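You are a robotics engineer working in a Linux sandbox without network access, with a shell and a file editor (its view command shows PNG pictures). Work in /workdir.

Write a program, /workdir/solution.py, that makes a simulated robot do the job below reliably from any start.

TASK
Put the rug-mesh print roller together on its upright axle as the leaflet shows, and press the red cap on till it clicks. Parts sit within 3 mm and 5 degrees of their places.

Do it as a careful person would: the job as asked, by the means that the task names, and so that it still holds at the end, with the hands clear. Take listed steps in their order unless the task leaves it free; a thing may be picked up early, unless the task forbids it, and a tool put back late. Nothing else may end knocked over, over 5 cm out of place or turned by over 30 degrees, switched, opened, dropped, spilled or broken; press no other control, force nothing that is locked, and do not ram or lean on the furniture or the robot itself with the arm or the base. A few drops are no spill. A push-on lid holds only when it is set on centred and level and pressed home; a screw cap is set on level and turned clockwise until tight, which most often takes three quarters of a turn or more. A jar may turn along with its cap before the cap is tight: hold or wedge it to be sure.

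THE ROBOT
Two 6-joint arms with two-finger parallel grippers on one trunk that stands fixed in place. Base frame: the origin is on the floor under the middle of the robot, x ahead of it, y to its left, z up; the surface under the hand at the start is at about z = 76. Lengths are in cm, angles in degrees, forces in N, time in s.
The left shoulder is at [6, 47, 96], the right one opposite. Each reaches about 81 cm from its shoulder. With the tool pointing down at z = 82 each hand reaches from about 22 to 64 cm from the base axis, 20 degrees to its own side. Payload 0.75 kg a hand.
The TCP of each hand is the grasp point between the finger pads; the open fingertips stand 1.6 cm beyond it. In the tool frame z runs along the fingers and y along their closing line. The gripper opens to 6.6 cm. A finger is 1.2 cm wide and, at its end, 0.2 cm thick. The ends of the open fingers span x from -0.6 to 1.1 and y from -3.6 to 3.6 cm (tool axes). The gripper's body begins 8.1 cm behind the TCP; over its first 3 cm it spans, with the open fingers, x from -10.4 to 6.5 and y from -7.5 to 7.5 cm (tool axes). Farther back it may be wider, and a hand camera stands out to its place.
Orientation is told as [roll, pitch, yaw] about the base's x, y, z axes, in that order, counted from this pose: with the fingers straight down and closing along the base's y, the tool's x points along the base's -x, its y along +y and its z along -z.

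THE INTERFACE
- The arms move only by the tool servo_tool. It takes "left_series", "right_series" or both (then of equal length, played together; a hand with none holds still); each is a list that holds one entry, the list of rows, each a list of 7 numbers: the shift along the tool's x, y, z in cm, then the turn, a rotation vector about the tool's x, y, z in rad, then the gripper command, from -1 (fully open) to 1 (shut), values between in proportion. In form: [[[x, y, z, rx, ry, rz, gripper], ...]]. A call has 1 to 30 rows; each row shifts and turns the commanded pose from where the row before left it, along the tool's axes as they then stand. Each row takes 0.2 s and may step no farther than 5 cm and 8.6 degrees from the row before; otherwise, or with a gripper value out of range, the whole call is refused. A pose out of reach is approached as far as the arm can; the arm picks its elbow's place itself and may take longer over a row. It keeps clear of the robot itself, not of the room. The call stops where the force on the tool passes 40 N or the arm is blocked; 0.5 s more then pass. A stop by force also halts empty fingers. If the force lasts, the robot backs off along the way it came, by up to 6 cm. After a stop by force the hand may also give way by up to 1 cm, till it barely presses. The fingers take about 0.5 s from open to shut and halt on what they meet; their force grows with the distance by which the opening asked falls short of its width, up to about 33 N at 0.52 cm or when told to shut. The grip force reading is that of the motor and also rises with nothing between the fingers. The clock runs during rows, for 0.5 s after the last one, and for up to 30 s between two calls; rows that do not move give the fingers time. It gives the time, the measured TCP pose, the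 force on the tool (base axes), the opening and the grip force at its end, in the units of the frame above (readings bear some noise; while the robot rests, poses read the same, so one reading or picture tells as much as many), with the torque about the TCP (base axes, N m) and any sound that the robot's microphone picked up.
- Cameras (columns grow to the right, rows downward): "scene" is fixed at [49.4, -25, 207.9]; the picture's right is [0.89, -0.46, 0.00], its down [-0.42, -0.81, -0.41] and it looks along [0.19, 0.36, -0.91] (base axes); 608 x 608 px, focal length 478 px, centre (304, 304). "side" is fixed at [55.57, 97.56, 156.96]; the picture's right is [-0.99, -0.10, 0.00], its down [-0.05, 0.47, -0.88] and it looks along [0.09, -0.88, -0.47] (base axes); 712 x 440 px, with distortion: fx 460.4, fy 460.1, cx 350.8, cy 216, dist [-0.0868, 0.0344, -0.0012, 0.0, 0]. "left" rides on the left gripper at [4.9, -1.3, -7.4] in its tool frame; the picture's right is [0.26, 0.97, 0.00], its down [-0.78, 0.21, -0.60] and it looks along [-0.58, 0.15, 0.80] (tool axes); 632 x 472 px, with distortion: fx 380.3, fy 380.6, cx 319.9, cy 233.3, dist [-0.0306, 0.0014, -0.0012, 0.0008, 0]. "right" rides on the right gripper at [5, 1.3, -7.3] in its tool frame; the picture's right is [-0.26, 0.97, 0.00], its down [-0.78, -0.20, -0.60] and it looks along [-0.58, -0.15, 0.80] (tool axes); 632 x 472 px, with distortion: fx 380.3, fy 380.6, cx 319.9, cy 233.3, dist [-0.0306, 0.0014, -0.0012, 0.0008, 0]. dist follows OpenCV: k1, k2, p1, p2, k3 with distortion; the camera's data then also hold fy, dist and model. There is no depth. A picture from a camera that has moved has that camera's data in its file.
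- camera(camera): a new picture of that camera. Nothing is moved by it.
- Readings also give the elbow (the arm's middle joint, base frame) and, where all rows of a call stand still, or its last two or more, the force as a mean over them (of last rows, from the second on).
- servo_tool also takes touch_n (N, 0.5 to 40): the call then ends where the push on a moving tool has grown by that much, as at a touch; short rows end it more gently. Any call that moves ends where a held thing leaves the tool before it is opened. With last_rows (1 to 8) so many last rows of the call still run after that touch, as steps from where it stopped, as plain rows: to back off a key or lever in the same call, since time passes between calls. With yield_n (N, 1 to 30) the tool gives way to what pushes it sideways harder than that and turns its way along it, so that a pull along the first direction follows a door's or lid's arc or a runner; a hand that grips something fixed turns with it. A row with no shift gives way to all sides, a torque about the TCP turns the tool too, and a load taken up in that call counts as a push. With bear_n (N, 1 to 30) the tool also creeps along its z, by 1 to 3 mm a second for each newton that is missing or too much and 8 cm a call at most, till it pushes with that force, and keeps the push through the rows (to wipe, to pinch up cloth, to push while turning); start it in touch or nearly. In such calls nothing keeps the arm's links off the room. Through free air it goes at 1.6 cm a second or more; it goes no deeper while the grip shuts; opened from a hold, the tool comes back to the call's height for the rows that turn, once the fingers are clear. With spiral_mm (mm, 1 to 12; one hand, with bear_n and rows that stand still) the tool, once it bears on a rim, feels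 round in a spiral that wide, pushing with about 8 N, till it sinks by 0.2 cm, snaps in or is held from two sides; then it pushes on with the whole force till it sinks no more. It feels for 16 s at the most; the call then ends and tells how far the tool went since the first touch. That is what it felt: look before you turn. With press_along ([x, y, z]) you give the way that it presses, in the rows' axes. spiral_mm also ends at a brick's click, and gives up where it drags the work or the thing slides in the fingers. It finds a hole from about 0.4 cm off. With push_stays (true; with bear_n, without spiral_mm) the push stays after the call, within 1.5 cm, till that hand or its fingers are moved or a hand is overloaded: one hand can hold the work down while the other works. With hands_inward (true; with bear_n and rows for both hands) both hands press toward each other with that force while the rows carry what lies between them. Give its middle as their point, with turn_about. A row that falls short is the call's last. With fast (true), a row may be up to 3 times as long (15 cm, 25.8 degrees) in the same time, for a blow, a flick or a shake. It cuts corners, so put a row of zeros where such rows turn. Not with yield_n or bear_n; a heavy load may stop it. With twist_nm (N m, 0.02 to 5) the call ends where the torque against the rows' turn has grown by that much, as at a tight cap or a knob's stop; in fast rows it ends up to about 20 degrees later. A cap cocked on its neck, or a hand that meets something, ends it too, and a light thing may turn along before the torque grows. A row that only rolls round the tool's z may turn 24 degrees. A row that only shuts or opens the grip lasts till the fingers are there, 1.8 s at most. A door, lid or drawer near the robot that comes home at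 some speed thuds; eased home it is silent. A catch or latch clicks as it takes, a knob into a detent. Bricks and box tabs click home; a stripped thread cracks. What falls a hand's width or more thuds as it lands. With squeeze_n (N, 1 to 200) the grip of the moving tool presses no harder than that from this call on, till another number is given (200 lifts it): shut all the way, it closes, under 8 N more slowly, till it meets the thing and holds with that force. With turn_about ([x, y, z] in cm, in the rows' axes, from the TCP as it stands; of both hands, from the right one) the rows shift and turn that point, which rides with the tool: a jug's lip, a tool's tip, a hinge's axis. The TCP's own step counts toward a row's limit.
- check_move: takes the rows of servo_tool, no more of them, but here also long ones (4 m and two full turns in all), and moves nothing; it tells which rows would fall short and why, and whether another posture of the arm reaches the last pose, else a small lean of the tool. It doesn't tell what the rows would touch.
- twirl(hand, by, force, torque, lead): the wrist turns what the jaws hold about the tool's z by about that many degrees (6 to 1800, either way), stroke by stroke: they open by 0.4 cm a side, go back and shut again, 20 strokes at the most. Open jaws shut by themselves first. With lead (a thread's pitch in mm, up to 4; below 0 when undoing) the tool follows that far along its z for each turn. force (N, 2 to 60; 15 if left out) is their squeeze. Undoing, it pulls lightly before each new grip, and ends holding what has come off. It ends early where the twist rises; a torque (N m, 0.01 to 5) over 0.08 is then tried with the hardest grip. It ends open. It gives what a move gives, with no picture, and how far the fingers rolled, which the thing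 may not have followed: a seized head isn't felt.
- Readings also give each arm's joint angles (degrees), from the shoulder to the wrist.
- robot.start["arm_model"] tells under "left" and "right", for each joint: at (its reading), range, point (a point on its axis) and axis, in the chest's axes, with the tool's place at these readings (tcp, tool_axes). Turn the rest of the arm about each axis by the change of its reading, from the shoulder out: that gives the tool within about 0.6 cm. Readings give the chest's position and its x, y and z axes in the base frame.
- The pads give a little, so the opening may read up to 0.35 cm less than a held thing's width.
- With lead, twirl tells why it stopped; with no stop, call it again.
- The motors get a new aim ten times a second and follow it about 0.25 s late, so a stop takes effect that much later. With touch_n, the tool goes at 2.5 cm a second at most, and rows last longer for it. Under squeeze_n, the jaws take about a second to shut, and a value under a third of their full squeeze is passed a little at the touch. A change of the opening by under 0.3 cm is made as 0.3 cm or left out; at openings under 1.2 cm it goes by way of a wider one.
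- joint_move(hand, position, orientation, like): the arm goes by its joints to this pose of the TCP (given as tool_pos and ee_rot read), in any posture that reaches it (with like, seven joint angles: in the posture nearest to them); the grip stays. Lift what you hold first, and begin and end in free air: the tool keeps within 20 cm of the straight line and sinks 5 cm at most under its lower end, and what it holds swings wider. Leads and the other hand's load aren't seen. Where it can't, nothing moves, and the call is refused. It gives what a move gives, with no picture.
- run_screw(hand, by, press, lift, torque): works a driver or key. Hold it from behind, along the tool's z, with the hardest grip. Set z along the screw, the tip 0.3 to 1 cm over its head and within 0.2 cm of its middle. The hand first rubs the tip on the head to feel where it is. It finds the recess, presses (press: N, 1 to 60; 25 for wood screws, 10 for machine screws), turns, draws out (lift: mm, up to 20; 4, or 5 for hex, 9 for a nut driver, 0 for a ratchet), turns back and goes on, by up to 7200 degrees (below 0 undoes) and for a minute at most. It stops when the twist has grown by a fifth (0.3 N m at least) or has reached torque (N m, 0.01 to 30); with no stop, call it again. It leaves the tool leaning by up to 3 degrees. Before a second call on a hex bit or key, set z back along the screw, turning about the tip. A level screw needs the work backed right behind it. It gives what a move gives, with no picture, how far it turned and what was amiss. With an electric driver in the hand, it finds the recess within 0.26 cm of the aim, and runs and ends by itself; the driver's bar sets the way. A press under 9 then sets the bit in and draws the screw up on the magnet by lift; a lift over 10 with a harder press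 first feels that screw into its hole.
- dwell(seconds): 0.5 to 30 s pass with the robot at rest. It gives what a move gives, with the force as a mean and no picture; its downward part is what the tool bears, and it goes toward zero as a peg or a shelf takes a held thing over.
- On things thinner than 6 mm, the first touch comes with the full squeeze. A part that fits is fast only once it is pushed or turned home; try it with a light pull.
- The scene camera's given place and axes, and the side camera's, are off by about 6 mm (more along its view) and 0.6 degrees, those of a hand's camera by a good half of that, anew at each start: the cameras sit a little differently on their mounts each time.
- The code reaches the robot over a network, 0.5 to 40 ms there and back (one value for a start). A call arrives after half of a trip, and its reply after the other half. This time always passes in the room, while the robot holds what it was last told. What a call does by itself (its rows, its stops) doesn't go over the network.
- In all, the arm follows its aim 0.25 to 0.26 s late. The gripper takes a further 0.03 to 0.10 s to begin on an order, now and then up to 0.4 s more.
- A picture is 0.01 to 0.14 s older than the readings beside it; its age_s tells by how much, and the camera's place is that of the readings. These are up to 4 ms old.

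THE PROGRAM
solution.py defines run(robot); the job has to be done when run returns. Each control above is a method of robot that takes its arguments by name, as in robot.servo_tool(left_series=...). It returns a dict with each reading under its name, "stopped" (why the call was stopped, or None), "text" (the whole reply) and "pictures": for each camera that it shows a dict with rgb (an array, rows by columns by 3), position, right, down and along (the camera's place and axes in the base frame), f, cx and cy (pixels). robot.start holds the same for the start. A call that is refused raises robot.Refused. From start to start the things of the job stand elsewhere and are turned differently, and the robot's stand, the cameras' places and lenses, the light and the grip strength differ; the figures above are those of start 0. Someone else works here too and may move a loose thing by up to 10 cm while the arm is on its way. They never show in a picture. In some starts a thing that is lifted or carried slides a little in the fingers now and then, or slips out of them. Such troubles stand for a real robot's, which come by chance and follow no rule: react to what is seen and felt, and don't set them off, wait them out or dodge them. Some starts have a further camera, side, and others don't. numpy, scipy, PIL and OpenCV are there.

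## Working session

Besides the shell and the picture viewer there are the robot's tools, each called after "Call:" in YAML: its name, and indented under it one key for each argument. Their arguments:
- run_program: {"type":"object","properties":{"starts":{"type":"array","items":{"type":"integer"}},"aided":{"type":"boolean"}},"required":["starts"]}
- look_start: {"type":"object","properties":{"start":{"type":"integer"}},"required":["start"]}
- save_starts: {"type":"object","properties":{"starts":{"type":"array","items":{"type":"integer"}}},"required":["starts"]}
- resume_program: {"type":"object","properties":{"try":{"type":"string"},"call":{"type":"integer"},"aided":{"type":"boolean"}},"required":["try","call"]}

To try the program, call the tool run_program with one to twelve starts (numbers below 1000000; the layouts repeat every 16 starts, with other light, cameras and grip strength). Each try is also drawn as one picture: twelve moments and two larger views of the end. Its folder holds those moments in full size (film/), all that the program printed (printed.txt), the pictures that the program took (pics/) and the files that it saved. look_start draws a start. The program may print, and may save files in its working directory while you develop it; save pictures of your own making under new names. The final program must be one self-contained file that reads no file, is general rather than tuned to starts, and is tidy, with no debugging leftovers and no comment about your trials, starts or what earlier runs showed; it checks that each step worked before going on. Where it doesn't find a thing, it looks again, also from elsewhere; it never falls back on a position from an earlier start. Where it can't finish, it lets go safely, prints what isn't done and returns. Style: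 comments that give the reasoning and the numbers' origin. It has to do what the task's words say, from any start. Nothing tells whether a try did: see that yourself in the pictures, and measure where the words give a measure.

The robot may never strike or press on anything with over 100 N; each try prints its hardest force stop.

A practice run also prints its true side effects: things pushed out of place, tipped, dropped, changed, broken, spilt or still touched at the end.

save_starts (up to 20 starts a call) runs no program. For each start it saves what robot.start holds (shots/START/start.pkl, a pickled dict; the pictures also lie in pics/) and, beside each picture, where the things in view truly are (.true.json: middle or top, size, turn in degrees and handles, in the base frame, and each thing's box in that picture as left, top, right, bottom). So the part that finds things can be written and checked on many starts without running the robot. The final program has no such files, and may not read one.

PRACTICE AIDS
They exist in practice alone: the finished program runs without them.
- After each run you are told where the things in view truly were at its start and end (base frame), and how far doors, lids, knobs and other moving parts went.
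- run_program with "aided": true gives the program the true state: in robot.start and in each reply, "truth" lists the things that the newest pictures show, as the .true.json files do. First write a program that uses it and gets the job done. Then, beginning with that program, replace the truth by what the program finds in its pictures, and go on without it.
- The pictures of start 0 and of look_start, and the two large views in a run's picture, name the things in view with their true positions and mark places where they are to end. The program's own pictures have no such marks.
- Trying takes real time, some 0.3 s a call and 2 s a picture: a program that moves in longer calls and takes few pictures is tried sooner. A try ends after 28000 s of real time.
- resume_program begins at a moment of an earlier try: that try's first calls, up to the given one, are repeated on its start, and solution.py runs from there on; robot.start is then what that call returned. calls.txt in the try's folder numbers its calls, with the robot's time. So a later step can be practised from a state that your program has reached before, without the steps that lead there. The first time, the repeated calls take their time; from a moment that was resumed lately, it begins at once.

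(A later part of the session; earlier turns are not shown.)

```bash
cd /workdir && cat src/h_hand* src/d_models* src/e_arm*
```

```text
# ---------------------------------------------------------------- moving an arm

class Hand(Arm):
    """An arm that moves to true poses. A joint rests short of its aim by its sag and its friction,
    so each aim is set ahead by both; what the model misses is learned on the way as an offset."""

    # For each joint a constant and a share of its lever (cm), from comparing aims with readings.
    SAG = np.array([[0, 0.41, -1.15, 0, 0, 0], [0, -0.031, 0.02, 0, -0.03, 0]]) * DEG
    FRICTION = np.array([[0.28, -0.19, 0.35, 0.1, 0.06, 0.23], [0, 0.0175, 0, 0, 0, 0]]) * DEG
    # N cm for each radian, from pressing the fingers on the table.
    STIFFNESS = np.array([430, 430, 430, 140, 140, 140]) / DEG

    def __init__(self, robot, name):
        super().__init__(name, robot.start)
        self.robot, self.readings = robot, robot.start
        self.aim = self.read_pose(robot.start)
        self.offset = np.zeros(6)
        self.opening = OPEN
        self.held = None
        self.clicked = False

    @property
    def joints(self):
        return inverse(self.read_pose(self.readings))

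    @property
    def tool(self):
        return self.tool_at(self.joints)

    @property
    def gap(self):
        return self.readings[self.name + "_finger_gap"]

    def balls(self, gap=None):
        """The outline of the gripper with what it holds."""
        found = [gripper_balls(self.side, round(self.gap if gap is None else gap, 1))]
        if self.held:
            found.append(part_balls(self.held.shape, self.held.frame))
        return [np.concatenate(field) for field in zip(*found)]

    def strain(self, tools):
        """How awkward these poses are for the arm; infinite within some degrees of its limits or near its stand."""
        joints = self.joints_for(tools)
        q = np.moveaxis(joints, -1, 0) / DEG
        cost = ((np.maximum(75 - q[2], 0) / 22) ** 2 + (q[3] / 40) ** 2
                + (np.maximum(35 - q[4], 0) / 15) ** 2 + (q[5] / 100) ** 2)
        possible = ((q[1] < 68) & (q[2] > 35) & (q[2] < 150) & (abs(q[3]) < 100)
                    & (q[4] > 14) & (q[4] < 121) & (abs(q[5]) < 165))
        beyond_edge = shifted(forward(joints)[0], self.shoulder - STAND_EDGE)
        return np.where(possible & (stand_distance(self.side, beyond_edge) > 0.7), cost, np.inf)

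    def slack(self, joints):
        """By how much the aims lead these joints at the middle of their friction, and that friction."""
        levers = forward(joints)[1]
        return (self.offset + self.SAG[0] + self.SAG[1] * levers,
                np.maximum(self.FRICTION[0] + self.FRICTION[1] * levers, 0.05 * DEG))

    def call(self, control, **arguments):
        try:
            reply = getattr(self.robot, control)(**arguments)
        except self.robot.Refused as refusal:
            raise Trouble("%s was refused: %s" % (control, refusal))
        self.clicked |= any(sound in str(reply.get("heard")) for sound in ("snap", "click"))
        if control != "camera":
            self.readings = reply
            dbg('aim', hand=self.name, aim=inverse(self.aim), joints=self.joints, offset=self.offset.copy(), held=bool(self.held))  #DBG
        if reply["stopped"] or "out of reach" in reply["text"]:
            # A stop takes the commanded pose back to where the tool is.
            self.aim = self.read_pose(self.readings)
            raise Trouble("the %s arm: %s" % (self.name, reply["stopped"] or "out of reach"))
        return reply

    def resync(self):
        """Rows only shift the commanded pose, which no reading tells; a joint move sets it to a known one."""
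        self.offset[:] = 0
        self.aim = forward(self.joints + self.slack(self.joints)[0])[0]
        angles = Rotation.from_matrix(self.aim[:3, :3] @ spin(1, np.pi)).as_euler("xyz", degrees=True)
        self.call("joint_move", hand=self.name, position=(self.aim[:3, 3] + self.shoulder).tolist(),
                  orientation=angles.tolist(), like=self.readings[self.name + "_joint angles"])

    def send(self, aims, rest=1, **options):
        """Play aims for the tool's pose as rows, followed by rows that stand still."""
        rows, grip = [], 1 - 2 * self.opening / OPEN
        for goal in aims:
            # Beyond its reach the arm would cut the command short, and self.aim would be wrong.
            wrist = placed(goal, -HAND * UP)
            start, goal = self.aim, shifted(goal, min(REACH - norm(wrist), 0) * unit(wrist))
            count = int(max(norm((goal - start)[:3, 3]) / 4.8, norm(turn_between(start, goal)) / (8.3 * DEG))) + 1
            for k in range(count):
                after = blend(start, goal, (k + 1) / count)
                rows.append([*(inv(self.aim) @ after)[:3, 3], *turn_between(self.aim, after).round(9), grip])
                self.aim = after
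        rows = np.array(rows + [[0] * 6 + [grip]] * rest, float).tolist()
        for first in range(0, len(rows), 30):
            self.call("servo_tool", **{self.name + "_series": [rows[first:first + 30]]}, **options)

    def learn(self, before):
        """Correct the offsets by how the joints have followed their aims since they stood at before."""
        joints = self.joints
        sag, friction = self.slack(joints)
        lead, went = inverse(self.aim) - joints - sag, joints - before
        stuck = abs(went) < 0.1 * DEG
        expected = np.where(stuck, np.clip(lead, -friction, friction), np.sign(went) * friction)
        gain = np.where(stuck, 1, [0.6, 0.6, 0.6, 1, 1, 1])
        self.offset = np.clip(self.offset + gain * (lead - expected), -2.5 * DEG, 2.5 * DEG)

    def follow(self, tools):
        """Go through these poses."""
        path = self.joints_for(tools)
        sag, friction = self.slack(path)
        leads = [np.clip((inverse(self.aim) - self.joints - sag[0]) / friction[0], -1, 1)]
        for move in np.diff(np.vstack([self.joints, path]), axis=0):
            leads.append(np.clip(leads[-1] + move / (0.05 * DEG), -1, 1))
        self.send(forward(path + sag + friction * leads[1:])[0])
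        if norm((self.tool - tools[-1])[:3, 3]) > 3:
            self.offset[:] = 0
            raise Trouble("the %s arm did not get where it was sent" % self.name)
        self.learn(self.joints)

    def step(self, goal, point, learn=True):
        """One move that takes a point in the tool frame towards goal; returns what is then missing.

        The wrist's joints have the most play, so the aim is not turned but only shifted,
        by the least that gets there when each joint sticks within its friction.
        """
        before = self.joints
        sag, friction = self.slack(before)
        shift = turned(self.board, goal - placed(self.tool, point))
        for size in (0.3, 0.1, 0.03, 0.01):
            shifts = shift + size * lattice(*[np.arange(-4, 5)] * 3)
            aims = inverse(shifted(self.aim, shifts)) - sag
            missing = goal - placed(self.tool_at(np.clip(before, aims - friction, aims + friction)), point)
            shift = shifts[(norm(missing * [1, 1, 0.5]) ** 2 + 0.002 * norm(shifts) ** 2).argmin()]
        self.send([shifted(self.aim, shift)])
        if learn:
            self.learn(before)
        dbg('step', missing=goal - placed(self.tool, point), goal=goal, shift=shift, learn=learn)  #DBG
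        return goal - placed(self.tool, point)

    def home_in(self, goal, point, tolerance, tries=4):
        """Correct till the point is within tolerance sideways; its height matters less."""
        for _ in range(tries):
            if norm((goal - placed(self.tool, point)) * [1, 1, 0.4]) > tolerance:
                self.step(goal, point)

    def glide(self, goal, point, stride, learn=True):
        """Take the point straight to goal in short strides; False if something is in the way.

        Half a centimetre of lag is more than friction makes, and means a push of some 5 N.
        """
        way, offset = goal - placed(self.tool, point), self.offset
        count = int(norm(way) / stride) + 1
        aside = way * [1, 1, 0] if norm(way[:2]) < 0.4 else 0
        for k in range(count):
            if self.step(goal + ((k + 1) / count - 1) * (way - aside), point, learn) @ unit(way) > 0.5 and k > 0:
                # What was learned against an obstacle does not hold in free air.
                self.offset = offset
                return False
        return True

    def press(self, tool, force):
        """Hold a pose, with each aim ahead by what its joint gives when the tool bears down."""
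        joints = self.joints_for(tool)
        self.send([forward(joints + self.slack(joints)[0] + force * forward(joints)[1] / self.STIFFNESS)[0]], rest=2)

    def route(self, start, goal, stride):
        """Poses from start to goal: by the joints, but with the height changing evenly."""
        ends = self.joints_for(np.array([start, goal]))
        count = int(max(norm((goal - start)[:3, 3]), 22 * abs(ends[1] - ends[0]).max()) / stride) + 1
        tools = self.tool_at(np.linspace(*ends, count + 1))
        tools[:, 2, 3] = np.linspace(start[2, 3], goal[2, 3], count + 1)
        return tools[1:]

    def slide(self, goal, stride=1.5):
        """Go to a pose along a straight line, neither the fingers nor the wrist by more than stride a row."""
        start = self.tool
        count = int(max(norm((goal - start)[:3, 3]), HAND * norm(turn_between(start, goal))) / stride) + 1
        self.follow(np.array([blend(start, goal, (k + 1) / count) for k in range(count)]))

    def travel(self, goal, parts):
        """Go up, across and down to a pose, no higher than it takes to clear everything."""
        start, balls = self.tool, self.balls()
        ends = np.array([start, goal])
        lowest = (placed(ends[:, None], balls[0])[..., 2] - balls[1]).min(1)
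        enough = min(1.5, clearance(balls, ends, parts).min() - 0.15)
        # A part that was moved unseen stands 7 cm high at most; short ways need not mind that.
        short = norm((goal - start)[:2, 3]) < 3 and norm(turn_between(start, goal)) < 15 * DEG
        best = None
        for level in ([0] if short else []) + list(np.arange(8.5, 18, 1.5)):
            tops = shifted(ends, np.maximum(level - lowest, 0)[:, None] * UP)
            legs = [(a, b) for a, b in zip([start, *tops], [*tops, goal]) if abs(a - b).max() > 1e-6]
            room = min([clearance(balls, self.route(*leg, 1.2), parts).min() for leg in legs] + [9])
            if best is None or (room > best[0] + 0.1 and (self.joints_for(tops)[:, 2] > 25 * DEG).all()):
                best = room, legs
            if best[0] >= enough:
                break
        if best[0] < min(enough, 0.1):
            raise Trouble("no free way for the %s hand" % self.name)
        if best[1]:
            # Each leg ends with a row that stands still, so that the corners aren't cut.
            legs = [self.route(*leg, 2.5 if self.held else 3.5) for leg in best[1]]
            self.follow(np.concatenate([tools for leg in legs for tools in (leg, leg[-1:])][:-1]))

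    def retreat(self, level, parts):
        """Bring the fingertips up to a level: straight up, or backwards where that has more room."""
        tool = self.tool
        rise = level - placed(tool, TIP * UP)[2]
        if rise > 0:
            ways = np.array([UP, tool[:3, 2] / min(tool[2, 2], -0.5)]) * rise
            room = clearance(self.balls(), shifted(tool, ways[:, None] * np.linspace(0.15, 1, 10)[:, None]), parts)
            self.slide(shifted(tool, ways[int(room[1].min() > room[0].min() + 0.1 and room[0].min() < 0.15)]))

    def park(self, parts):
        """Rest the hand at its own side, out of the other's way and out of the scene camera's sight."""
        rest = pose(attitude(-self.side * 25 * DEG, 0), [26, self.side * 38, TABLE_HEIGHT + 27])
        goal = inv(self.board) @ rest
        if norm((goal - self.tool)[:3, 3]) > 5:
            self.travel(goal, parts)

    def set_fingers(self, opening, rest=3, **options):
        self.opening = min(opening, OPEN)
        self.send([], rest, **options)

    def picture(self):
        """A view from the hand's camera, once the arm has come to rest."""
        self.send([])
        view = self.view(self.call("camera", camera=self.name)["pictures"][self.name], self.readings)
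        dbg('view', view=view, hand=self)  #DBG
        return view

    def heading_to(self, point):
        offset = point - self.root(self.errors)[:3, 3]
        return np.arctan2(offset[1], offset[0])

    def viewpoint(self, point, distance, heading, lean, parts, margin=1.5):
        """The free pose nearest to the wish that shows a point between the fingertips, or None."""
        changes = lattice(np.arange(-60, 61, 12.0), np.arange(-20, 31, 10.0), [0, -3, 4])
        sight = placed(self.mount(), unit([0, -0.2, 1]) * (distance + changes[:, 2:]))
        rotations = attitude(heading + changes[:, 0] * DEG, lean + changes[:, 1] * DEG)
        tools = pose(rotations, point - turned(rotations, sight))
        eyes = (tools @ self.mount())[:, :3, 3]
        rays = point + np.linspace(2.5, 10, 11)[:, None] * unit(eyes - point)[:, None]
        hidden = room_distance(rays, [part for part in parts if norm((part.centre - point)[:2]) > 1]).min(1) < 0.3
        cost = ((changes / [20, 14, 3]) ** 2).sum(1) + 0.3 * self.strain(tools) + 6 * hidden
        cost[clearance(self.balls(OPEN), tools, parts) < margin] = np.inf
        return tools[cost.argmin()] if cost.min() < np.inf else None

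    def look(self, point, distance, turn, lean, parts, margin=1.5):
        """A list with the view of a point, or an empty one if the hand cannot get there.

        turn is counted from the line between shoulder and point; it and lean are in degrees.
        """
        tool = self.viewpoint(point, distance, self.heading_to(point) + turn * DEG, lean * DEG, parts, margin)
        if tool is None:
            return []
        if self.opening < OPEN:
            self.retreat(AXLE_TOP + 1.5, parts)
            self.set_fingers(OPEN)
        self.travel(tool, parts)
        return [self.picture()]


# ---------------------------------------------------------------- what the fixed things look like

def flanks(eye, low, high, count, tint):
    """The two lines along which an eye sees the side of a cone end, between rims given as radius and height."""
    low, high = np.array(low), np.array(high)
    r, z = unit((high - low)[::-1] * [1, -1])
    cosine = (r * low[0] + z * (low[1] - eye[..., 2])) / (r * norm(eye[..., :2]) + 1e-9)
    bearing, aside = np.arctan2(eye[..., 1], eye[..., 0]), np.arccos(np.clip(cosine, -1, 1))
    profile = low + np.outer((np.arange(count) + 0.5) / count, high - low)
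    return [edge(profile[:, :1] * out + profile[:, 1:] * UP, r * UP - z * out, r * out + z * UP,
                 tint, 1.0 * (abs(cosine) < 1))
            for out in (spin(2, bearing + side * aside)[..., 0] for side in (-1, 1))]


def outline(shape, eye, count=36):
    """The edges of a turned body that an eye (or many), given in the body's frame, sees."""
    eye = eye[..., None, :]
    radial, edges = ring(count), []
    around = np.cross(UP, radial)
    slopes = unit(np.diff(shape.rims, axis=0)[:, ::-1] * [1, -1])
    faces = [-UP] + [r * radial + z * UP for r, z in slopes] + [UP]
    for (radius, height), below, above in zip(shape.rims, faces, faces[1:]):
        points = radius * radial + height * UP + 0 * eye
        facing = sum(dot(eye - points, face) > 0 for face in (below, above))
        tint = np.where(facing[..., None] == 1, shape.tint, shape.crease)
        edges.append(edge(points, around, below + above, tint, np.choose(facing, [0, 1, shape.crease_weight])))
    for low, high in zip(shape.rims, shape.rims[1:]):
        edges += flanks(eye, low, high, count // 4 if shape.half > 2 else 2, shape.tint)
    for radius, height, tint in shape.holes:
        radial = ring(count if radius > 1 else count // 3)
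        points = radius * radial + height * UP + 0 * eye
        steep = unit(eye - points)[..., 2] * np.sign(height) > 0.15
        edges.append(edge(points, np.cross(UP, radial), radial, tint, 1.0 * steep))
    return joined(edges)


def axle_outline(length, eye):
    """The axle about its tip: its sides over the bare length, its chamfer and its flat end."""
    eye = eye[..., None, :]
    radial, shoulder = ring(12), (AXLE_RADIUS, -CHAMFER)
    return joined(flanks(eye, (AXLE_RADIUS, 0.2 - length), shoulder, int(2.5 * length) + 3, ANY)
                  + flanks(eye, shoulder, (AXLE_RADIUS / 2, 0), 3, ANY)
                  + [edge(AXLE_RADIUS / 2 * radial + 0 * eye, np.cross(UP, radial), radial, ANY)])


def mesh_outline(shape, eye):
    """The sleeve from close by, where its mesh shows: the near end's rim, both sides and seven ribs."""
    radial = ring(36)
    around, end = np.cross(UP, radial), np.sign(eye[2])
    facing = 1.0 * (unit(eye - end * shape.half * UP)[2] * end > 0.15)
    edges = [edge(radius * radial + end * shape.half * UP, around, radial, tint, facing)
             for radius, tint in ((1.925, ANY), (1.77, -DARKER))]
    edges += flanks(eye, (2.05, -2.6), (2.05, 2.6), 16, ANY)
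    for k in range(-3, 4):
        # The ribs are threads of 0.19 cm, 0.906 cm apart; the last one's far edge is the sleeve's own.
        middle = 1.98 * radial + 0.906 * k * end * UP
        sight = unit(eye - middle)
        normal = unit(np.cross(around, sight))
        normal *= np.sign(normal[:, 2:] * end)
        front = 1.0 * (dot(sight, radial) > 0.1)
        for way in (-1, 1):
            last = k == -3 and way == -1
            edges.append(edge(middle + 0.095 * way * normal, around, way * normal,
                              ANY if last else -LESS_TEAL, front * (1 if last else 0.5)))
    return joined(edges)


def seen_in(view, edges_of, frame):
    """A body's outline as a view would show it, in the form that fit() takes."""
    camera = inv(frame) @ view.camera
    return view, edges_of(camera[:3, 3]), camera, True


@lru_cache(maxsize=None)
def board_edge(spacing=0.5):
    corners = BOARD * [[-1, -1, 1], [1, -1, 1], [1, 1, 1], [-1, 1, 1]] - 0.08 * UP
    return joined([line(a, b, int(norm(b - a) / spacing), np.cross(unit(b - a), UP), DARKER)
                   for a, b in zip(corners, np.roll(corners, -1, 0))])


def board_seen_in(view, camera):
    """The board's rim for fit(). Where a side face shows, its two edges are too alike, so it is left out."""
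    rim = board_edge()
    return view, rim._replace(weight=1.0 * (dot(camera[:3, 3] - rim.points, rim.outward) < 3)), camera, True


def finger_point(side, gap, front, outer, back):
    """A point on one of a finger's four long edges, back cm behind its tip, in the tool frame.

    Widths and slopes are measured on the fingers' outlines in the hand cameras.
    """
    x = 0.48 + 0.211 * back if front else -0.48 - 0.345 * back
    y = min(0.25 + 0.414 * back, 2.9) if outer else 0.093 * back
    return np.array([x, side * (gap / 2 + y), TIP - back])


def finger_edge(gap):
    """The three edges of each finger that the hand's camera sees against the room."""
    edges = []
    for side in (-1, 1):
        spans = [((0, 0, 0), (1, 0, 0), 10, [0, -side, 1]), ((1, 1, 0.2), (1, 1, 2.8), 20, [1, 0, 0]),
                 ((0, 0, 0.2), (0, 0, 5.5), 20, [-1, 0, 0])]
        edges += [line(finger_point(side, gap, *a), finger_point(side, gap, *b), count, out, LIGHTER)
                  for a, b, count, out in spans]
    return joined(edges)


def board_contrast(view, frames):
    """For many board poses in the camera's frame, how well each explains the picture."""
    log = np.log(cv2.GaussianBlur(view.rgb, (0, 0), 1.5) + 20)
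    light = np.where(view.open > 0, log[..., 1] + log[..., 2], np.nan).astype(np.float32) / 2
    teal = np.clip(log[..., 1] - log[..., 0] + 0.1, 0, 0.3) * view.open
    rim = board_edge(1.5)
    handle = np.linspace(*HANDLE_ENDS, 12)
    scores = []
    for batch in np.array_split(inv(frames), len(frames) // 2000 + 1):
        inner, outer = (view.sample(light, view.pixels(rim.points + d * rim.outward, batch))
                        for d in (-0.6, 0.6))
        step = np.where((inner > 4) & (outer > 3), np.clip(inner - outer, -0.3, 0.3), 0)
        scores.append(step.sum(1) + view.sample(teal, view.pixels(handle, batch)).sum(1))
    return np.concatenate(scores)


def scene_view(picture):
    axes = np.array([picture["right"], picture["down"], picture["along"]], float).T
    return View(picture, pose(Rotation.from_matrix(axes).as_matrix(), picture["position"]))


def find_board(view):
    """The board's pose in the base frame: the best of all places and turns in the arms' reach."""
    def frames(x):
        return pose(spin(2, x[..., 2]), np.stack([x[..., 0], x[..., 1], 0 * x[..., 0] + TABLE_HEIGHT], -1))

    places = lattice(np.arange(26, 60, 1.0), np.arange(-26, 27, 1.0), np.arange(0, 360, 4) * DEG)
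    best = places[board_contrast(view, inv(view.camera) @ frames(places)).argmax()]
    rim = board_edge()
    found = fit(lambda x: [(view, rim, inv(frames(x)) @ view.camera, True)], best, [1, 1, 3 * DEG], [4, 3, 2])
    return frames(found.x), found.support[0]


# ---------------------------------------------------------------- where an arm truly is

class Arm:
    """Maps an arm's readings to the true poses of its fingers and camera, in the board's frame.

    The readings are some degrees off. That is put down to joint offsets, joints that sag with
    their lever, the shoulder's place and the camera's mount, all fitted to pictures of the board.
    """

    # How large the errors may be, going by the robot's description (2 to 6 degrees at the fingers, half of
    # 0.6 cm and 0.6 degrees at the camera): six joint offsets, six sags for a lever of 50 cm, turn and shift
    # of the shoulder, turn and shift of the camera's mount, and the shift of the pads.
    SPREAD = np.r_[[1 * DEG] * 3, [4 * DEG] * 3, [1.5 * DEG / 50] * 6, [0.5 * DEG] * 2, 1.5 * DEG, 2, 2, 0.8,
                   [0.4 * DEG] * 3, [0.4] * 3, [0.1] * 3]

    def __init__(self, name, start):
        self.name = name
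        self.side = 1 if name == "left" else -1
        self.shoulder = np.add(start["chest position"], start["arm_model"][name]["point"][1])
        self.board = np.eye(4)
        self.errors = np.zeros(len(self.SPREAD))
        self.board_hue = np.zeros(2)
        self.fingers = None
        # The camera's mount as the robot's description gives it, counted from the pads' middle.
        look, right = unit([-0.577, 0.153 * self.side, 0.802]), unit([0.256 * self.side, 0.967, 0])
        axes = Rotation.from_matrix(np.c_[right, np.cross(look, right), look]).as_matrix()
        self.nominal_mount = pose(axes, [4.5, -1.3 * self.side, -7.38])

    def read_pose(self, readings):
        """The tool's pose about the shoulder as the motors tell it."""
        angles = Rotation.from_euler("xyz", readings[self.name + "_ee_rot"], degrees=True)
        return pose(angles.as_matrix() @ spin(1, np.pi), readings[self.name + "_tool_pos"] - self.shoulder)

    def root(self, errors):
        return inv(self.board) @ pose(np.eye(3), self.shoulder) @ nudge(errors[12:18])

    def mount(self, errors=None):
        return self.nominal_mount @ nudge((self.errors if errors is None else errors)[18:24])

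    def tool_at(self, joints, errors=None):
        errors = self.errors if errors is None else errors
        true = joints + errors[:6] + errors[6:12] * forward(joints)[1]
        return self.root(errors) @ forward(true)[0] @ pose(np.eye(3), PADS + errors[24:27])

    def joints_for(self, tool):
        true = inverse(inv(self.root(self.errors)) @ tool @ pose(np.eye(3), -PADS - self.errors[24:27]))
        joints = true - self.errors[:6]
        for _ in range(2):
            joints = true - self.errors[:6] - self.errors[6:12] * forward(joints)[1]
        return joints

    def view(self, picture, readings):
        view = View(picture, None)
        view.joints, view.gap = inverse(self.read_pose(readings)), readings[self.name + "_finger_gap"]
        self.settle(view)
        return view

    def settle(self, view, margin=3):
        """Give a view its pose by the present calibration, and leave out the fingers."""
        view.tool = self.tool_at(view.joints)
        view.camera = view.tool @ self.mount()
        view.board_hue = self.board_hue
        view.open[:] = 1
        for side in (-1, 1):
            corners = [finger_point(side, view.gap, front, outer, back)
                       for front in (0, 1) for outer in (0, 1) for back in (0, 6)]
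            view.cover(np.array(corners), margin, self.mount())

    def scenes(self, views, errors):
        cameras = self.tool_at(np.array([view.joints for view in views]), errors) @ self.mount(errors)
        return [board_seen_in(view, camera) for view, camera in zip(views, cameras)]

    def find_fingers(self, views):
        """Fit the mount to the open fingers, which stay dark while the room changes behind them."""
        merged = copy(views[0])
        merged.rgb = np.max([view.rgb for view in views], 0).clip(0, 140)
        fingers, red = finger_edge(OPEN), merged.rgb[..., 0]
        shifts = lattice(*[np.arange(-1.2, 1.21, 0.1)] * 2, np.arange(-1.5, 1.51, 0.25))
        at, normal = merged.across(fingers, self.nominal_mount @ pose(np.eye(3), shifts))
        contrast = merged.sample(red, at + 4 * normal) - merged.sample(red, at - 4 * normal)
        errors = np.zeros(len(self.SPREAD))
        errors[21:24] = shifts[contrast.sum(1).argmax()]

        def model(x):
            return [(merged, fingers, self.mount(x), False)]

        return model, fit(model, errors, self.SPREAD, [8, 6, 4, 3], 0 * errors)

    def align(self, view, limit):
        """Turn a view's camera, by up to limit degrees, till the board fits: its score and pose."""
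        self.settle(view)
        steps = np.arange(-limit, limit + 0.1) * DEG
        turns = lattice(steps, steps, steps[::2])
        tried = view.camera @ pose(Rotation.from_rotvec(turns).as_matrix(), np.zeros(3))
        scores = board_contrast(view, inv(tried)) - norm(turns) / (limit * DEG)
        return scores.max(), tried[scores.argmax()]

    def calibrate(self, views):
        """Fit the errors to pictures of the board; returns the share of its rim that was found."""
        fingers, found = self.find_fingers(views)
        self.errors, matches, used = found.x, found.matches, []

        def model(x):
            return fingers(x) + self.scenes(used, x)

        # A corner alone fits in many ways, so the pictures that show most of the board lead.
        for view in sorted(views, key=lambda view: -self.align(view, 12)[0]):
            camera = self.align(view, 6 if used else 12)[1]
            found = fit(lambda x: [board_seen_in(view, camera @ nudge(x))], np.zeros(6),
                        [2 * DEG] * 3 + [1.5] * 3, [20, 16, 12, 8, 5, 3])
            if found.support[0] > 0.55:
                used, matches = used + [view], matches + found.matches
                for scale in (60, 20, 8, 3):
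                    self.errors, _ = solve(model, matches, self.errors, 0 * self.errors, self.SPREAD, scale, 3.0)
        self.fingers = fingers
        return self.polish(views, [14, 10, 6, 4, 3, 2])

    def polish(self, views, reaches):
        found = fit(lambda x: self.fingers(x) + self.scenes(views, x), self.errors, self.SPREAD,
                    reaches, 0 * self.errors, 3.0)
        self.errors = found.x
        for view in views:
            self.settle(view)
        self.board_hue[:] = np.median(np.vstack([board_hues(view) for view in views] + [BOARD_HUE] * 20), 0)
        return found
```

```bash
cd /workdir && cat dev/build.py dev/drop.py dev/lib.py dev/show.py dev/ed.py; ls dev; ls runs | tail -20; ls runs/017_start428 runs/017_start419; tail -5 runs/017_start428/printed.txt
```

```text
import glob,sys
src=''.join(open(f).read() for f in sorted(glob.glob('/workdir/src/[a-y]_*.py')))
if 'final' in sys.argv: src=''.join(l for l in src.splitlines(True) if not l.rstrip().endswith('#DBG'))
else:
    for f in sys.argv[1:]: src+=open(f).read()
    src+=open('/workdir/dev/wrap.py').read()
compile(src,'solution.py','exec'); open('/workdir/solution.py','w').write(src); print(len(src.splitlines()),'lines')

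# ---- test only: let go of parts in the air, to exercise the recovery
_rng = None
_events = {}
def _drop(job, hand, phase):
    global _rng
    if _rng is None:
        _rng = np.random.default_rng(int(abs(sum(job.robot.start['left_tool_pos'])) * 1000))
        _events[4] = 'hover'
        _events[int(_rng.integers(1, 4))] = _rng.choice(['hover', 'hover', 'carry'])
    if _events.get(len(job.stack)) == phase:
        del _events[len(job.stack)]
        if phase == 'carry':
            tool = hand.tool; foot = placed(tool, hand.held.foot)
            goal = foot + 0.5 * (AXLE - foot) * [1, 1, 0] + 2 * UP
            try: hand.travel(pinned(tool, hand.held.foot, goal), job.parts())
            except Trouble: pass
        say('DROP', hand.held.kind, phase, placed(hand.tool, hand.held.centre))
        print('test drop', hand.held.kind, phase)
        hand.set_fingers(hand.gap + 1.0)
        hand.set_fingers(0)
        raise Trouble('test drop')
_pick, _mouth = Job.pick, Job.find_mouth
def _p(self, grasp, part):
    _pick(self, grasp, part); _drop(self, grasp.hand, 'lift'); _drop(self, grasp.hand, 'carry')
def _m(self, hand, view):
    out = _mouth(self, hand, view); _drop(self, hand, 'hover'); return out
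Job.pick, Job.find_mouth = _p, _m
import glob,pickle,sys,time,json,os
for _f in sorted(glob.glob('/workdir/src/[a-y]_*.py')): exec(compile(open(_f).read(),_f,'exec'))
np.set_printoptions(linewidth=200,suppress=True,precision=3)
def grid(ims,n):
    ims=list(ims)
    while len(ims)%n: ims.append(ims[0]*0)
    return np.vstack([np.hstack(ims[i:i+n]) for i in range(0,len(ims),n)])
def save(path,rgb): cv2.imwrite(path,np.ascontiguousarray(np.clip(rgb,0,255).astype(np.uint8)[:,:,::-1]))
def draw(im,uv,col=(255,0,255),s=1,r=0):
    for u,v in np.reshape(uv,(-1,2)):
        u=int(round((u+.5)*s-.5));v=int(round((v+.5)*s-.5))
        if 0<=u<im.shape[1] and 0<=v<im.shape[0]: im[max(v-r,0):v+r+1,max(u-r,0):u+r+1]=col
def crop(view,centre,half,s,marks=(),gain=None):
    c=np.round(centre).astype(int); M=np.array([[s,0,(-c[0]+half+.5)*s-.5],[0,s,(-c[1]+half+.5)*s-.5]],float)
    im=cv2.warpAffine(view.rgb,M,(int(2*half*s),int(2*half*s)),flags=cv2.INTER_CUBIC)
    if gain: im=im*gain/np.percentile(im,98)
    im=np.clip(im,0,255).astype(np.uint8)
    for uv,col in marks: draw(im,np.reshape(uv,(-1,2))-c+half,col,s)
    return im
def load(run): return pickle.load(open(f'/workdir/runs/{run}/log.pkl','rb'))
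RUNS=['003_start3','003_start6']+['006_start%d'%i for i in (1,2,4,5,7,8,10,12,13,14,15)]
def calibrated(run,h,L=None):
    L=L or load(run); B,x=pickle.load(open('/workdir/tmp/cal.pkl','rb'))[run,h]
    a=Arm(h,L['start']); a.board=B; a.errors=x
    E=[e for e in L['log'] if e['tag']=='pic' and e['cam']==h]; V=[a.view(e['pic'],e['r']) for e in E]
    a.board_hue[:]=np.median(np.concatenate([board_hues(v) for v in V]),0)
    for v,e in zip(V,E): v.name=e['name']
    return a,V
KIND={'roller end disc':'disc','wooden roller core':'core','mesh roller sleeve':'sleeve','red axle cap':'cap'}
def true_parts(truth,b=None):
    if b is None: b=[t for t in truth if t['name']=='roller project board'][0]['centre']
    return [(KIND[t['name']],np.array(t['centre'])-[b[0],b[1],76],t) for t in truth if t['name'] in KIND]
def rect(v,origin,ex,ey,nx,ny,s):
    u=np.arange(int(nx*s))/s; w=np.arange(int(ny*s))/s
    P=np.array(origin,float)+u[None,:,None]*np.array(ex,float)+w[:,None,None]*np.array(ey,float)
    return v.sample(v.rgb,v.pixels(P)).clip(0,255).astype(np.uint8)
def dbg(*a,**k): pass
exec(open('/workdir/dev/wrap.py').read().split('CALLS, NOTES')[1].split('\n',1)[1].split('def say')[0])
def say(*a): print(*map(_fmt,a))
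def view_of(L,index):
    k=[k for n,t,k in L['notes'] if t=='view' and n==index+1][0]
    last=k
    if not k['errors'].any(): last=[q for n,t,q in L['notes'] if t=='view' and q['hand']==k['hand']][-1]
    a=Arm(k['hand'],L['start']); a.board=last['board']; a.errors=last['errors']; a.board_hue=last['hue']
    v=a.view(L['calls'][index][2]['pictures'][k['hand']],k['readings']); v.note=k; v.arm=a; v.index=index
    return v
def view_indices(L): return [n-1 for n,t,k in L['notes'] if t=='view']
def plot(path,panels,W=1300,H=160):
    ims=[]; cols=[(200,0,0),(0,0,220),(0,150,0),(0,0,0)]
    for series in panels:
        im=np.full((H,W,3),255,np.uint8); lo=min(np.min(s) for s in series); hi=max(np.max(s) for s in series)+1e-9
        for s,c in zip(series,cols):
            P=np.c_[50+np.arange(len(s))*(W-60)/len(s),H-8-(np.array(s)-lo)/(hi-lo)*(H-16)].astype(np.int32)
            cv2.polylines(im,[P],False,c,1,cv2.LINE_AA)
            for p in P: cv2.circle(im,tuple(map(int,p)),1,c,-1)
        cv2.putText(im,'%.2f'%hi,(0,14),0,.4,(0,0,0)); cv2.putText(im,'%.2f'%lo,(0,H-4),0,.4,(0,0,0)); im[-1]=128; ims.append(im)
    save(path,np.vstack(ims))
exec(open('/workdir/dev/lib.py').read())
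L=load(sys.argv[1]); ims=[]
for n in sys.argv[2:]:
    r=L['calls'][int(n)-1][2]; im=list(r['pictures'].values())[0]['rgb'].copy()
    im=cv2.resize(im,(632,472)); cv2.putText(im,n,(5,25),0,.8,(255,255,0),2); ims.append(im)
G=grid(ims,min(len(ims),2 if len(ims)<=4 else 3))
if len(ims)>4: G=cv2.resize(G,None,fx=.75,fy=.75,interpolation=cv2.INTER_AREA)
save('/workdir/tmp/a.png',G)
def sub(f,a,b):
    f='/workdir/src/'+f; s=open(f).read(); assert s.count(a)==1,(f,s.count(a),a); open(f,'w').write(s.replace(a,b))
def between(f,a,b,new):
    f='/workdir/src/'+f; s=open(f).read(); i=s.index(a); j=s.index(b,i+1) if b else len(s); open(f,'w').write(s[:i]+new+s[j:])
axle.py
base0.py
build.py
bundle.py
cal.py
calls.py
caltest.py
capt.py
capv.py
det.py
drop.py
dropplan.py
ed.py
exp1.py
exp2.py
exp3.py
exp4.py
exp5.py
exp6.py
feas.py
gt.py
held.py
hold.py
holdt.py
hues.py
kfit.py
kin0.py
lag.py
lib.py
near.py
over.py
path.py
plan.py
rand.py
resid.py
rimres.py
sag.py
show.py
steps.py
tip.py
tools.py
track.py
wrap.py
x_body.py
015_start313
015_start314
015_start315
015_start319
016_start401
016_start402
016_start403
016_start404
016_start406
016_start408
016_start410
016_start411
017_start417
017_start419
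017_start420
017_start422
017_start424
017_start427
017_start428
017_start430
runs/017_start419:
calls.txt
film
film.png
log.pkl
notes.txt
pics
printed.txt
solution.py

runs/017_start428:
calls.txt
film
film.png
pics
printed.txt
solution.py
test drop cap hover
Trying again: test drop
Trying again: the cap is not where it was
Trying again: the cap is not where it was
Trying again: the cap was not found
```

```bash
cd /workdir && cat dev/wrap.py; for r in 017_start419 017_start420 017_start422 017_start424 017_start428; do echo == $r; wc -l runs/$r/calls.txt; ls runs/$r/pics | wc -l; du -sh runs/$r; tail -3 runs/$r/calls.txt; tail -4 runs/$r/printed.txt; done; df -h /workdir; free -g
```

```text
# ---- development wrapper
import pickle as _pickle, time as _time, traceback as _tb
CALLS, NOTES, LINES = [], [], []
def _fmt(a):
    if isinstance(a, (float, np.floating)): return '%.2f' % a
    if isinstance(a, np.ndarray): return '[' + ' '.join(_fmt(float(x)) for x in a.ravel()) + ']'
    if isinstance(a, (tuple, list)): return '(' + ' '.join(map(_fmt, a)) + ')'
    return str(a)
def say(*a):
    LINES.append('%3d %s' % (len(CALLS), ' '.join(map(_fmt, a))))
def dbg(tag, **k):
    if tag == 'view':
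        h = k['hand']; k['view'].index = len(CALLS) - 1
        k = dict(hand=h.name, errors=h.errors.copy(), board=h.board, hue=h.board_hue.copy(),
                 readings={a: b for a, b in h.readings.items() if a not in ('pictures', 'text', 'arm_model')},
                 held=h.held and (h.held.kind, h.held.frame.copy()))
    NOTES.append((len(CALLS), tag, k))
class _Logged:
    def __init__(s, robot): s._r = robot; s.start = robot.start; s.Refused = robot.Refused
    def __getattr__(s, name):
        def call(**k):
            r = getattr(s._r, name)(**k); CALLS.append((name, k, r)); return r
        return call
_run = run
def run(robot):
    t0 = _time.time(); c0 = _time.process_time()
    try: _run(_Logged(robot))
    except Exception:
        LINES.append(_tb.format_exc()); print(_tb.format_exc()[-500:])
    finally:
        say('calls', len(CALLS), 'pics', sum(c[0] == 'camera' for c in CALLS), 'real', _time.time() - t0, 'cpu', _time.process_time() - c0)
        print(LINES[-1])
        open('notes.txt', 'w').write('\n'.join(LINES) + '\n')
        _pickle.dump(dict(start=robot.start, calls=CALLS, notes=NOTES), open('log.pkl', 'wb'))
== 017_start419
1883 runs/017_start419/calls.txt
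1064
678M	runs/017_start419
1881 2672.1 s servo_tool
1882 2673.0 s joint_move
1883 2675.3 s servo_tool
Trying again: the cap was not found
Trying again: the cap was not found
Not on the axle: cap
1883 calls 1883 pics 528 real 5420.91 cpu 453.59
== 017_start420
978 runs/017_start420/calls.txt
510
96M	runs/017_start420
976 1208.6 s servo_tool
977 1209.3 s servo_tool
978 1209.3 s camera
test drop cap hover
Trying again: test drop
Trying again: the cap was not found
Trying again: the cap was not found
== 017_start422
1430 runs/017_start422/calls.txt
772
160M	runs/017_start422
1428 1967.8 s servo_tool
1429 1968.7 s servo_tool
1430 1969.0 s camera
Trying again: the cap was not found
Trying again: the cap was not found
Trying again: the cap was not found
Trying again: the cap was not found
== 017_start424
2050 runs/017_start424/calls.txt
1154
746M	runs/017_start424
2048 2894.6 s servo_tool
2049 2895.5 s joint_move
2050 2898.1 s servo_tool
Trying again: the cap was not found
Trying again: the cap was not found
Not on the axle: cap
2050 calls 2050 pics 573 real 5844.85 cpu 497.39
== 017_start428
1132 runs/017_start428/calls.txt
568
123M	runs/017_start428
1130 1460.4 s servo_tool
1131 1461.1 s servo_tool
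1132 1461.2 s camera
Trying again: test drop
Trying again: the cap is not where it was
Trying again: the cap is not where it was
Trying again: the cap was not found
Filesystem      Size  Used Avail Use% Mounted on
/dev/vda        252G   14G   69G  17% /
               total        used        free      shared  buff/cache   available
Mem:               3           0           3           0           0           3
Swap:              0           0           0
```

```bash
cd /workdir && grep -n camera runs/017_start428/calls.txt | awk '{printf "%s ", $1}' | head -c 2500; echo; sed -n 1,3p runs/017_start428/calls.txt; ls runs/017_start428/pics | grep png | tr '\n' ' ' | head -c 3000
```

```text
5:5 8:8 11:11 14:14 17:17 20:20 23:23 26:26 29:29 33:33 36:36 39:39 42:42 45:45 48:48 51:51 54:54 58:58 61:61 65:65 68:68 73:73 85:85 88:88 100:100 103:103 108:108 118:118 121:121 124:124 127:127 133:133 139:139 151:151 172:172 175:175 178:178 181:181 186:186 204:204 208:208 211:211 214:214 217:217 220:220 223:223 226:226 229:229 234:234 237:237 240:240 243:243 246:246 249:249 252:252 255:255 259:259 262:262 268:268 280:280 283:283 286:286 289:289 296:296 300:300 303:303 306:306 309:309 312:312 315:315 318:318 321:321 325:325 328:328 331:331 334:334 337:337 340:340 343:343 346:346 350:350 353:353 358:358 370:370 373:373 376:376 379:379 385:385 397:397 426:426 429:429 432:432 435:435 440:440 452:452 455:455 458:458 461:461 469:469 479:479 486:486 499:499 504:504 518:518 521:521 524:524 527:527 532:532 542:542 545:545 548:548 551:551 557:557 569:569 579:579 582:582 585:585 588:588 595:595 606:606 609:609 612:612 615:615 622:622 626:626 629:629 632:632 635:635 638:638 641:641 644:644 647:647 651:651 654:654 657:657 660:660 663:663 666:666 669:669 672:672 676:676 679:679 682:682 685:685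 688:688 691:691 694:694 697:697 700:700 703:703 706:706 709:709 712:712 715:715 718:718 721:721 724:724 727:727 732:732 735:735 738:738 741:741 744:744 747:747 750:750 753:753 756:756 760:760 763:763 766:766 769:769 772:772 775:775 778:778 781:781 785:785 788:788 791:791 794:794 797:797 800:800 803:803 806:806 809:809 812:812 815:815 818:818 821:821 824:824 827:827 830:830 833:833 836:836 841:841 844:844 847:847 850:850 853:853 856:856 859:859 862:862 865:865 869:869 872:872 875:875 878:878 881:881 884:884 887:887 890:890 894:894 897:897 900:900 903:903 906:906 909:909 912:912 915:915 918:918 921:921 924:924 927:927 930:930 933:933 936:936 939:939 943:943 946:946 950:950 953:953 956:956 959:959 962:962 965:965 968:968 971:971 974:974 977:977 980:980 983:983 986:986 989:989 993:993 996:996 1000:1000 1003:1003 1006:1006 1009:1009 1013:1013 1016:1016 1020:1020 1023:1023 1027:1027 1030:1030 1033:1033 1036:1036 1039:1039 1042:1042 1045:1045 1048:1048 1051:1051 1055:1055 1058:1058 1061:1061 1064:1064 1067:1067 1070:1070 1073:1073 1076:1076 1080:1080 1083:1083 1086:1086 1089:1089 1092:1092 1095:1095 1101:1101 1111:1111 1114:1114 1129:1129 1132:1132 
1 0.8 s joint_move
2 1.5 s joint_move
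3 3.6 s servo_tool
000_left.png 000_right.png 000_scene.png 000_side.png 006_scene.png 009_left.png 013_left.png 016_left.png 020_left.png 023_left.png 027_left.png 030_left.png 034_left.png 039_right.png 042_right.png 046_right.png 049_right.png 053_right.png 056_right.png 060_right.png 063_right.png 068_left.png 072_left.png 077_right.png 081_right.png 087_right.png 1000_right.png 1004_left.png 1007_left.png 1010_left.png 1013_left.png 1016_left.png 1019_left.png 101_right.png 1022_left.png 1025_left.png 1029_left.png 1032_left.png 1035_left.png 1038_left.png 1041_left.png 1044_left.png 1048_right.png 1051_right.png 1055_left.png 1058_left.png 105_right.png 1061_left.png 1064_left.png 1068_right.png 1071_right.png 1075_left.png 1079_left.png 1083_scene.png 1086_left.png 1089_left.png 1092_left.png 1095_left.png 1098_left.png 1101_left.png 1104_left.png 1107_left.png 1111_right.png 1114_right.png 1117_right.png 1120_right.png 1123_right.png 1126_right.png 1129_right.png 1132_right.png 1136_left.png 1140_left.png 1143_left.png 1146_left.png 1149_left.png 1152_left.png 1158_left.png 1168_left.png 1171_left.png 1187_left.png 1190_left.png 119_left.png 122_left.png 128_left.png 139_left.png 143_left.png 146_left.png 149_left.png 156_left.png 162_left.png 175_left.png 198_left.png 201_left.png 205_left.png 208_left.png 213_left.png 233_scene.png 237_left.png 240_left.png 243_left.png 247_left.png 250_left.png 253_left.png 256_left.png 260_left.png 265_right.png 268_right.png 271_right.png 275_right.png 278_right.png 281_right.png 284_right.png 287_right.png 292_left.png 295_left.png 301_left.png 314_left.png 317_left.png 320_left.png 323_left.png 331_scene.png 335_left.png 338_left.png 341_left.png 344_left.png 347_left.png 351_left.png 354_left.png 357_left.png 361_right.png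 364_right.png 367_right.png 370_right.png 374_right.png 377_right.png 380_right.png 383_right.png 388_left.png 391_left.png 396_left.png 409_left.png 412_left.png 415_left.png 418_left.png 424_left.png 437_left.png 467_left.png 470_left.png 473_left.png 476_left.png 481_left.png 494_left.png 497_left.png 500_left.png 503_left.png 511_left.png 522_left.png 529_left.png 542_left.png 547_left.png 562_left.png 565_left.png 568_left.png 571_left.png 576_left.png 587_left.png 590_left.png 593_left.png 596_left.png 602_left.png 614_left.png 625_left.png 628_left.png 631_left.png 634_left.png 641_left.png 653_left.png 656_left.png 659_left.png 662_left.png 669_scene.png 673_left.png 676_left.png 679_left.png 682_left.png 685_left.png 688_left.png 691_left.png 694_left.png 698_right.png 701_right.png 705_right.png 708_right.png 711_right.png 714_right.png 717_right.png 720_right.png 724_left.png 727_left.png 730_left.png 733_left.png 737_left.png 740_left.png 743_left.png 746_left.png 749_left.png 752_left.png 755_left.png 758_left.png 761_left.png 764_left.png 768_left.png 771_left.png 774_left.png 777_left.png 782_scene.png 785_left.png 788_left.png 791_left.png 794_left.png 797_left.png 800_left.png 803
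```

```bash
cd /workdir && dmesg 2>/dev/null | tail -5; cat > dev/pv.py <<'E'
import sys,cv2,numpy as np
run=sys.argv[1]; ims=[]
import glob
for n in sys.argv[2:]:
    f=glob.glob(f'/workdir/runs/{run}/pics/{n}_*.png')[0]; im=cv2.resize(cv2.imread(f),(632,472)); cv2.putText(im,n,(5,25),0,.8,(0,255,255),2); ims.append(im)
n=2 if len(ims)<=4 else 3
while len(ims)%n: ims.append(ims[0]*0)
G=np.vstack([np.hstack(ims[i:i+n]) for i in range(0,len(ims),n)])
if len(ims)>4: G=cv2.resize(G,None,fx=.75,fy=.75,interpolation=cv2.INTER_AREA)
cv2.imwrite('/workdir/tmp/a.png',G)
E
ls runs/017_start428/pics | grep png | sort -n | tr '\n' ' ' | cut -c1500-4500; python dev/pv.py 017_start428 662 673 676 724 727 730 771 774 777
```

```text
png 590_left.png 593_left.png 596_left.png 602_left.png 614_left.png 625_left.png 628_left.png 631_left.png 634_left.png 641_left.png 653_left.png 656_left.png 659_left.png 662_left.png 669_scene.png 673_left.png 676_left.png 679_left.png 682_left.png 685_left.png 688_left.png 691_left.png 694_left.png 698_right.png 701_right.png 705_right.png 708_right.png 711_right.png 714_right.png 717_right.png 720_right.png 724_left.png 727_left.png 730_left.png 733_left.png 737_left.png 740_left.png 743_left.png 746_left.png 749_left.png 752_left.png 755_left.png 758_left.png 761_left.png 764_left.png 768_left.png 771_left.png 774_left.png 777_left.png 782_scene.png 785_left.png 788_left.png 791_left.png 794_left.png 797_left.png 800_left.png 803_left.png 806_left.png 810_right.png 813_right.png 816_right.png 819_right.png 822_right.png 826_right.png 829_right.png 832_right.png 836_left.png 839_left.png 842_left.png 845_left.png 848_left.png 851_left.png 854_left.png 857_left.png 860_left.png 863_left.png 867_left.png 870_left.png 873_left.png 876_left.png 879_left.png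 882_left.png 885_left.png 888_left.png 893_scene.png 896_left.png 899_left.png 902_left.png 905_left.png 908_left.png 911_left.png 914_left.png 917_left.png 921_right.png 924_right.png 927_right.png 930_right.png 933_right.png 936_right.png 939_right.png 942_right.png 947_left.png 950_left.png 953_left.png 956_left.png 959_left.png 962_left.png 965_left.png 968_left.png 971_left.png 974_left.png 977_left.png 980_left.png 983_left.png 987_left.png 990_left.png 993_left.png 997_right.png 1000_right.png 1004_left.png 1007_left.png 1010_left.png 1013_left.png 1016_left.png 1019_left.png 1022_left.png 1025_left.png 1029_left.png 1032_left.png 1035_left.png 1038_left.png 1041_left.png 1044_left.png 1048_right.png 1051_right.png 1055_left.png 1058_left.png 1061_left.png 1064_left.png 1068_right.png 1071_right.png 1075_left.png 1079_left.png 1083_scene.png 1086_left.png 1089_left.png 1092_left.png 1095_left.png 1098_left.png 1101_left.png 1104_left.png 1107_left.png 1111_right.png 1114_right.png 1117_right.png 1120_right.png 1123_right.png 1126_right.png 1129_right.png 1132_right.png 1136_left.png 1140_left.png 1143_left.png 1146_left.png 1149_left.png 1152_left.png 1158_left.png 1168_left.png 1171_left.png 1187_left.png 1190_left.png 
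```

View /workdir/tmp/a.png

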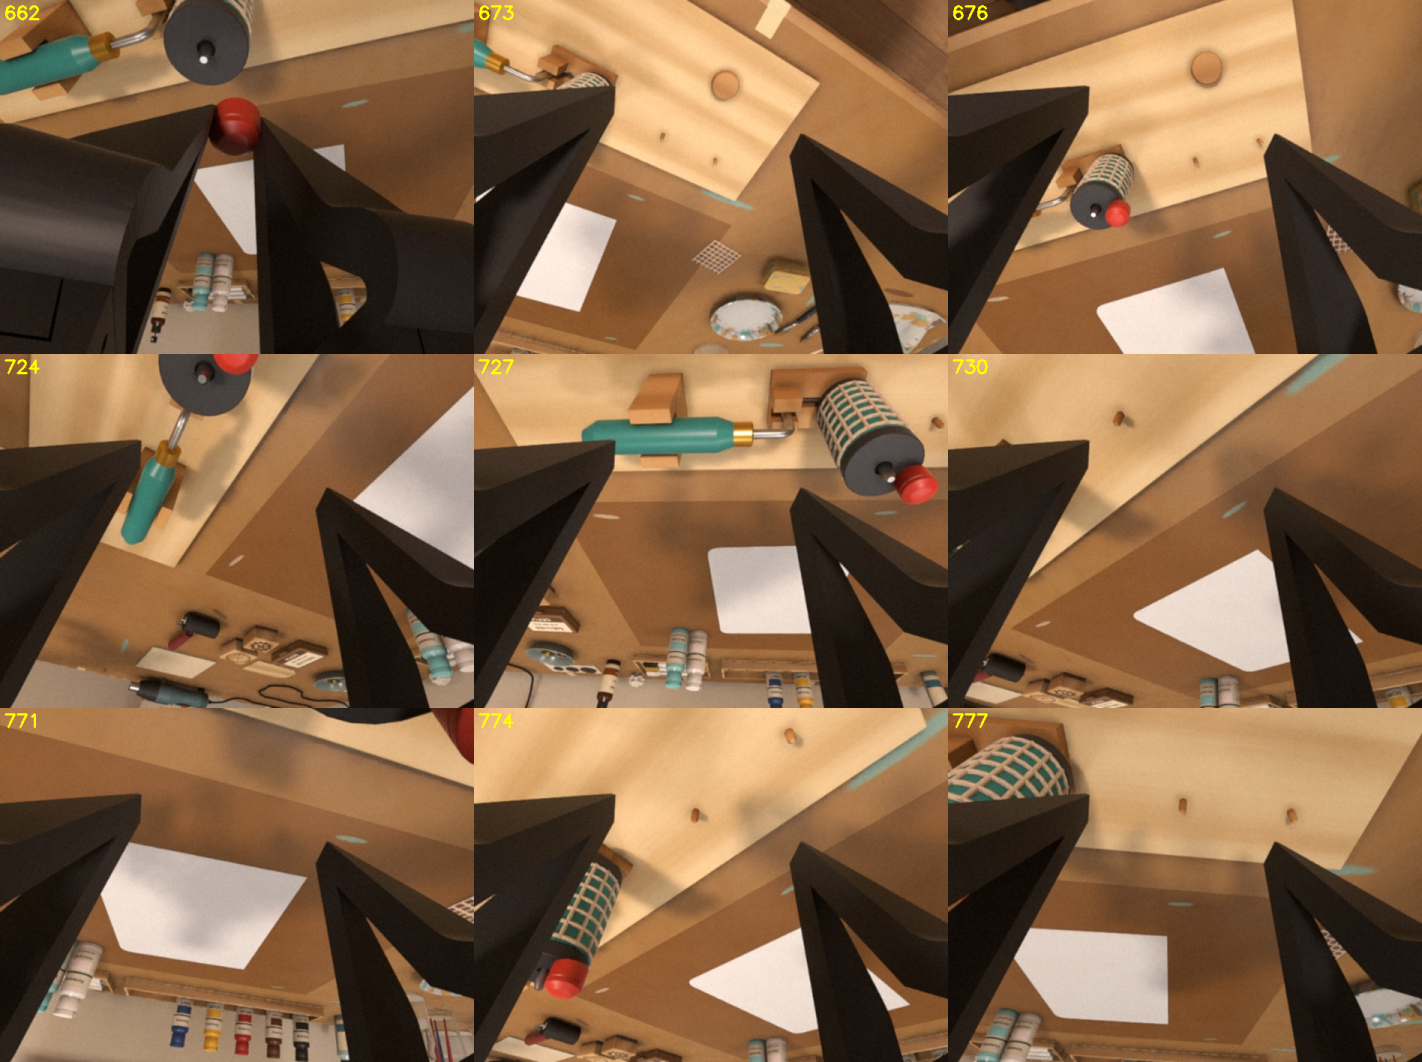

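```bash
cd /workdir && python dev/pv.py 017_start428 899 1022 1058 1075 1089 1136 1152 1168 1190
```

```text
(no output)
```

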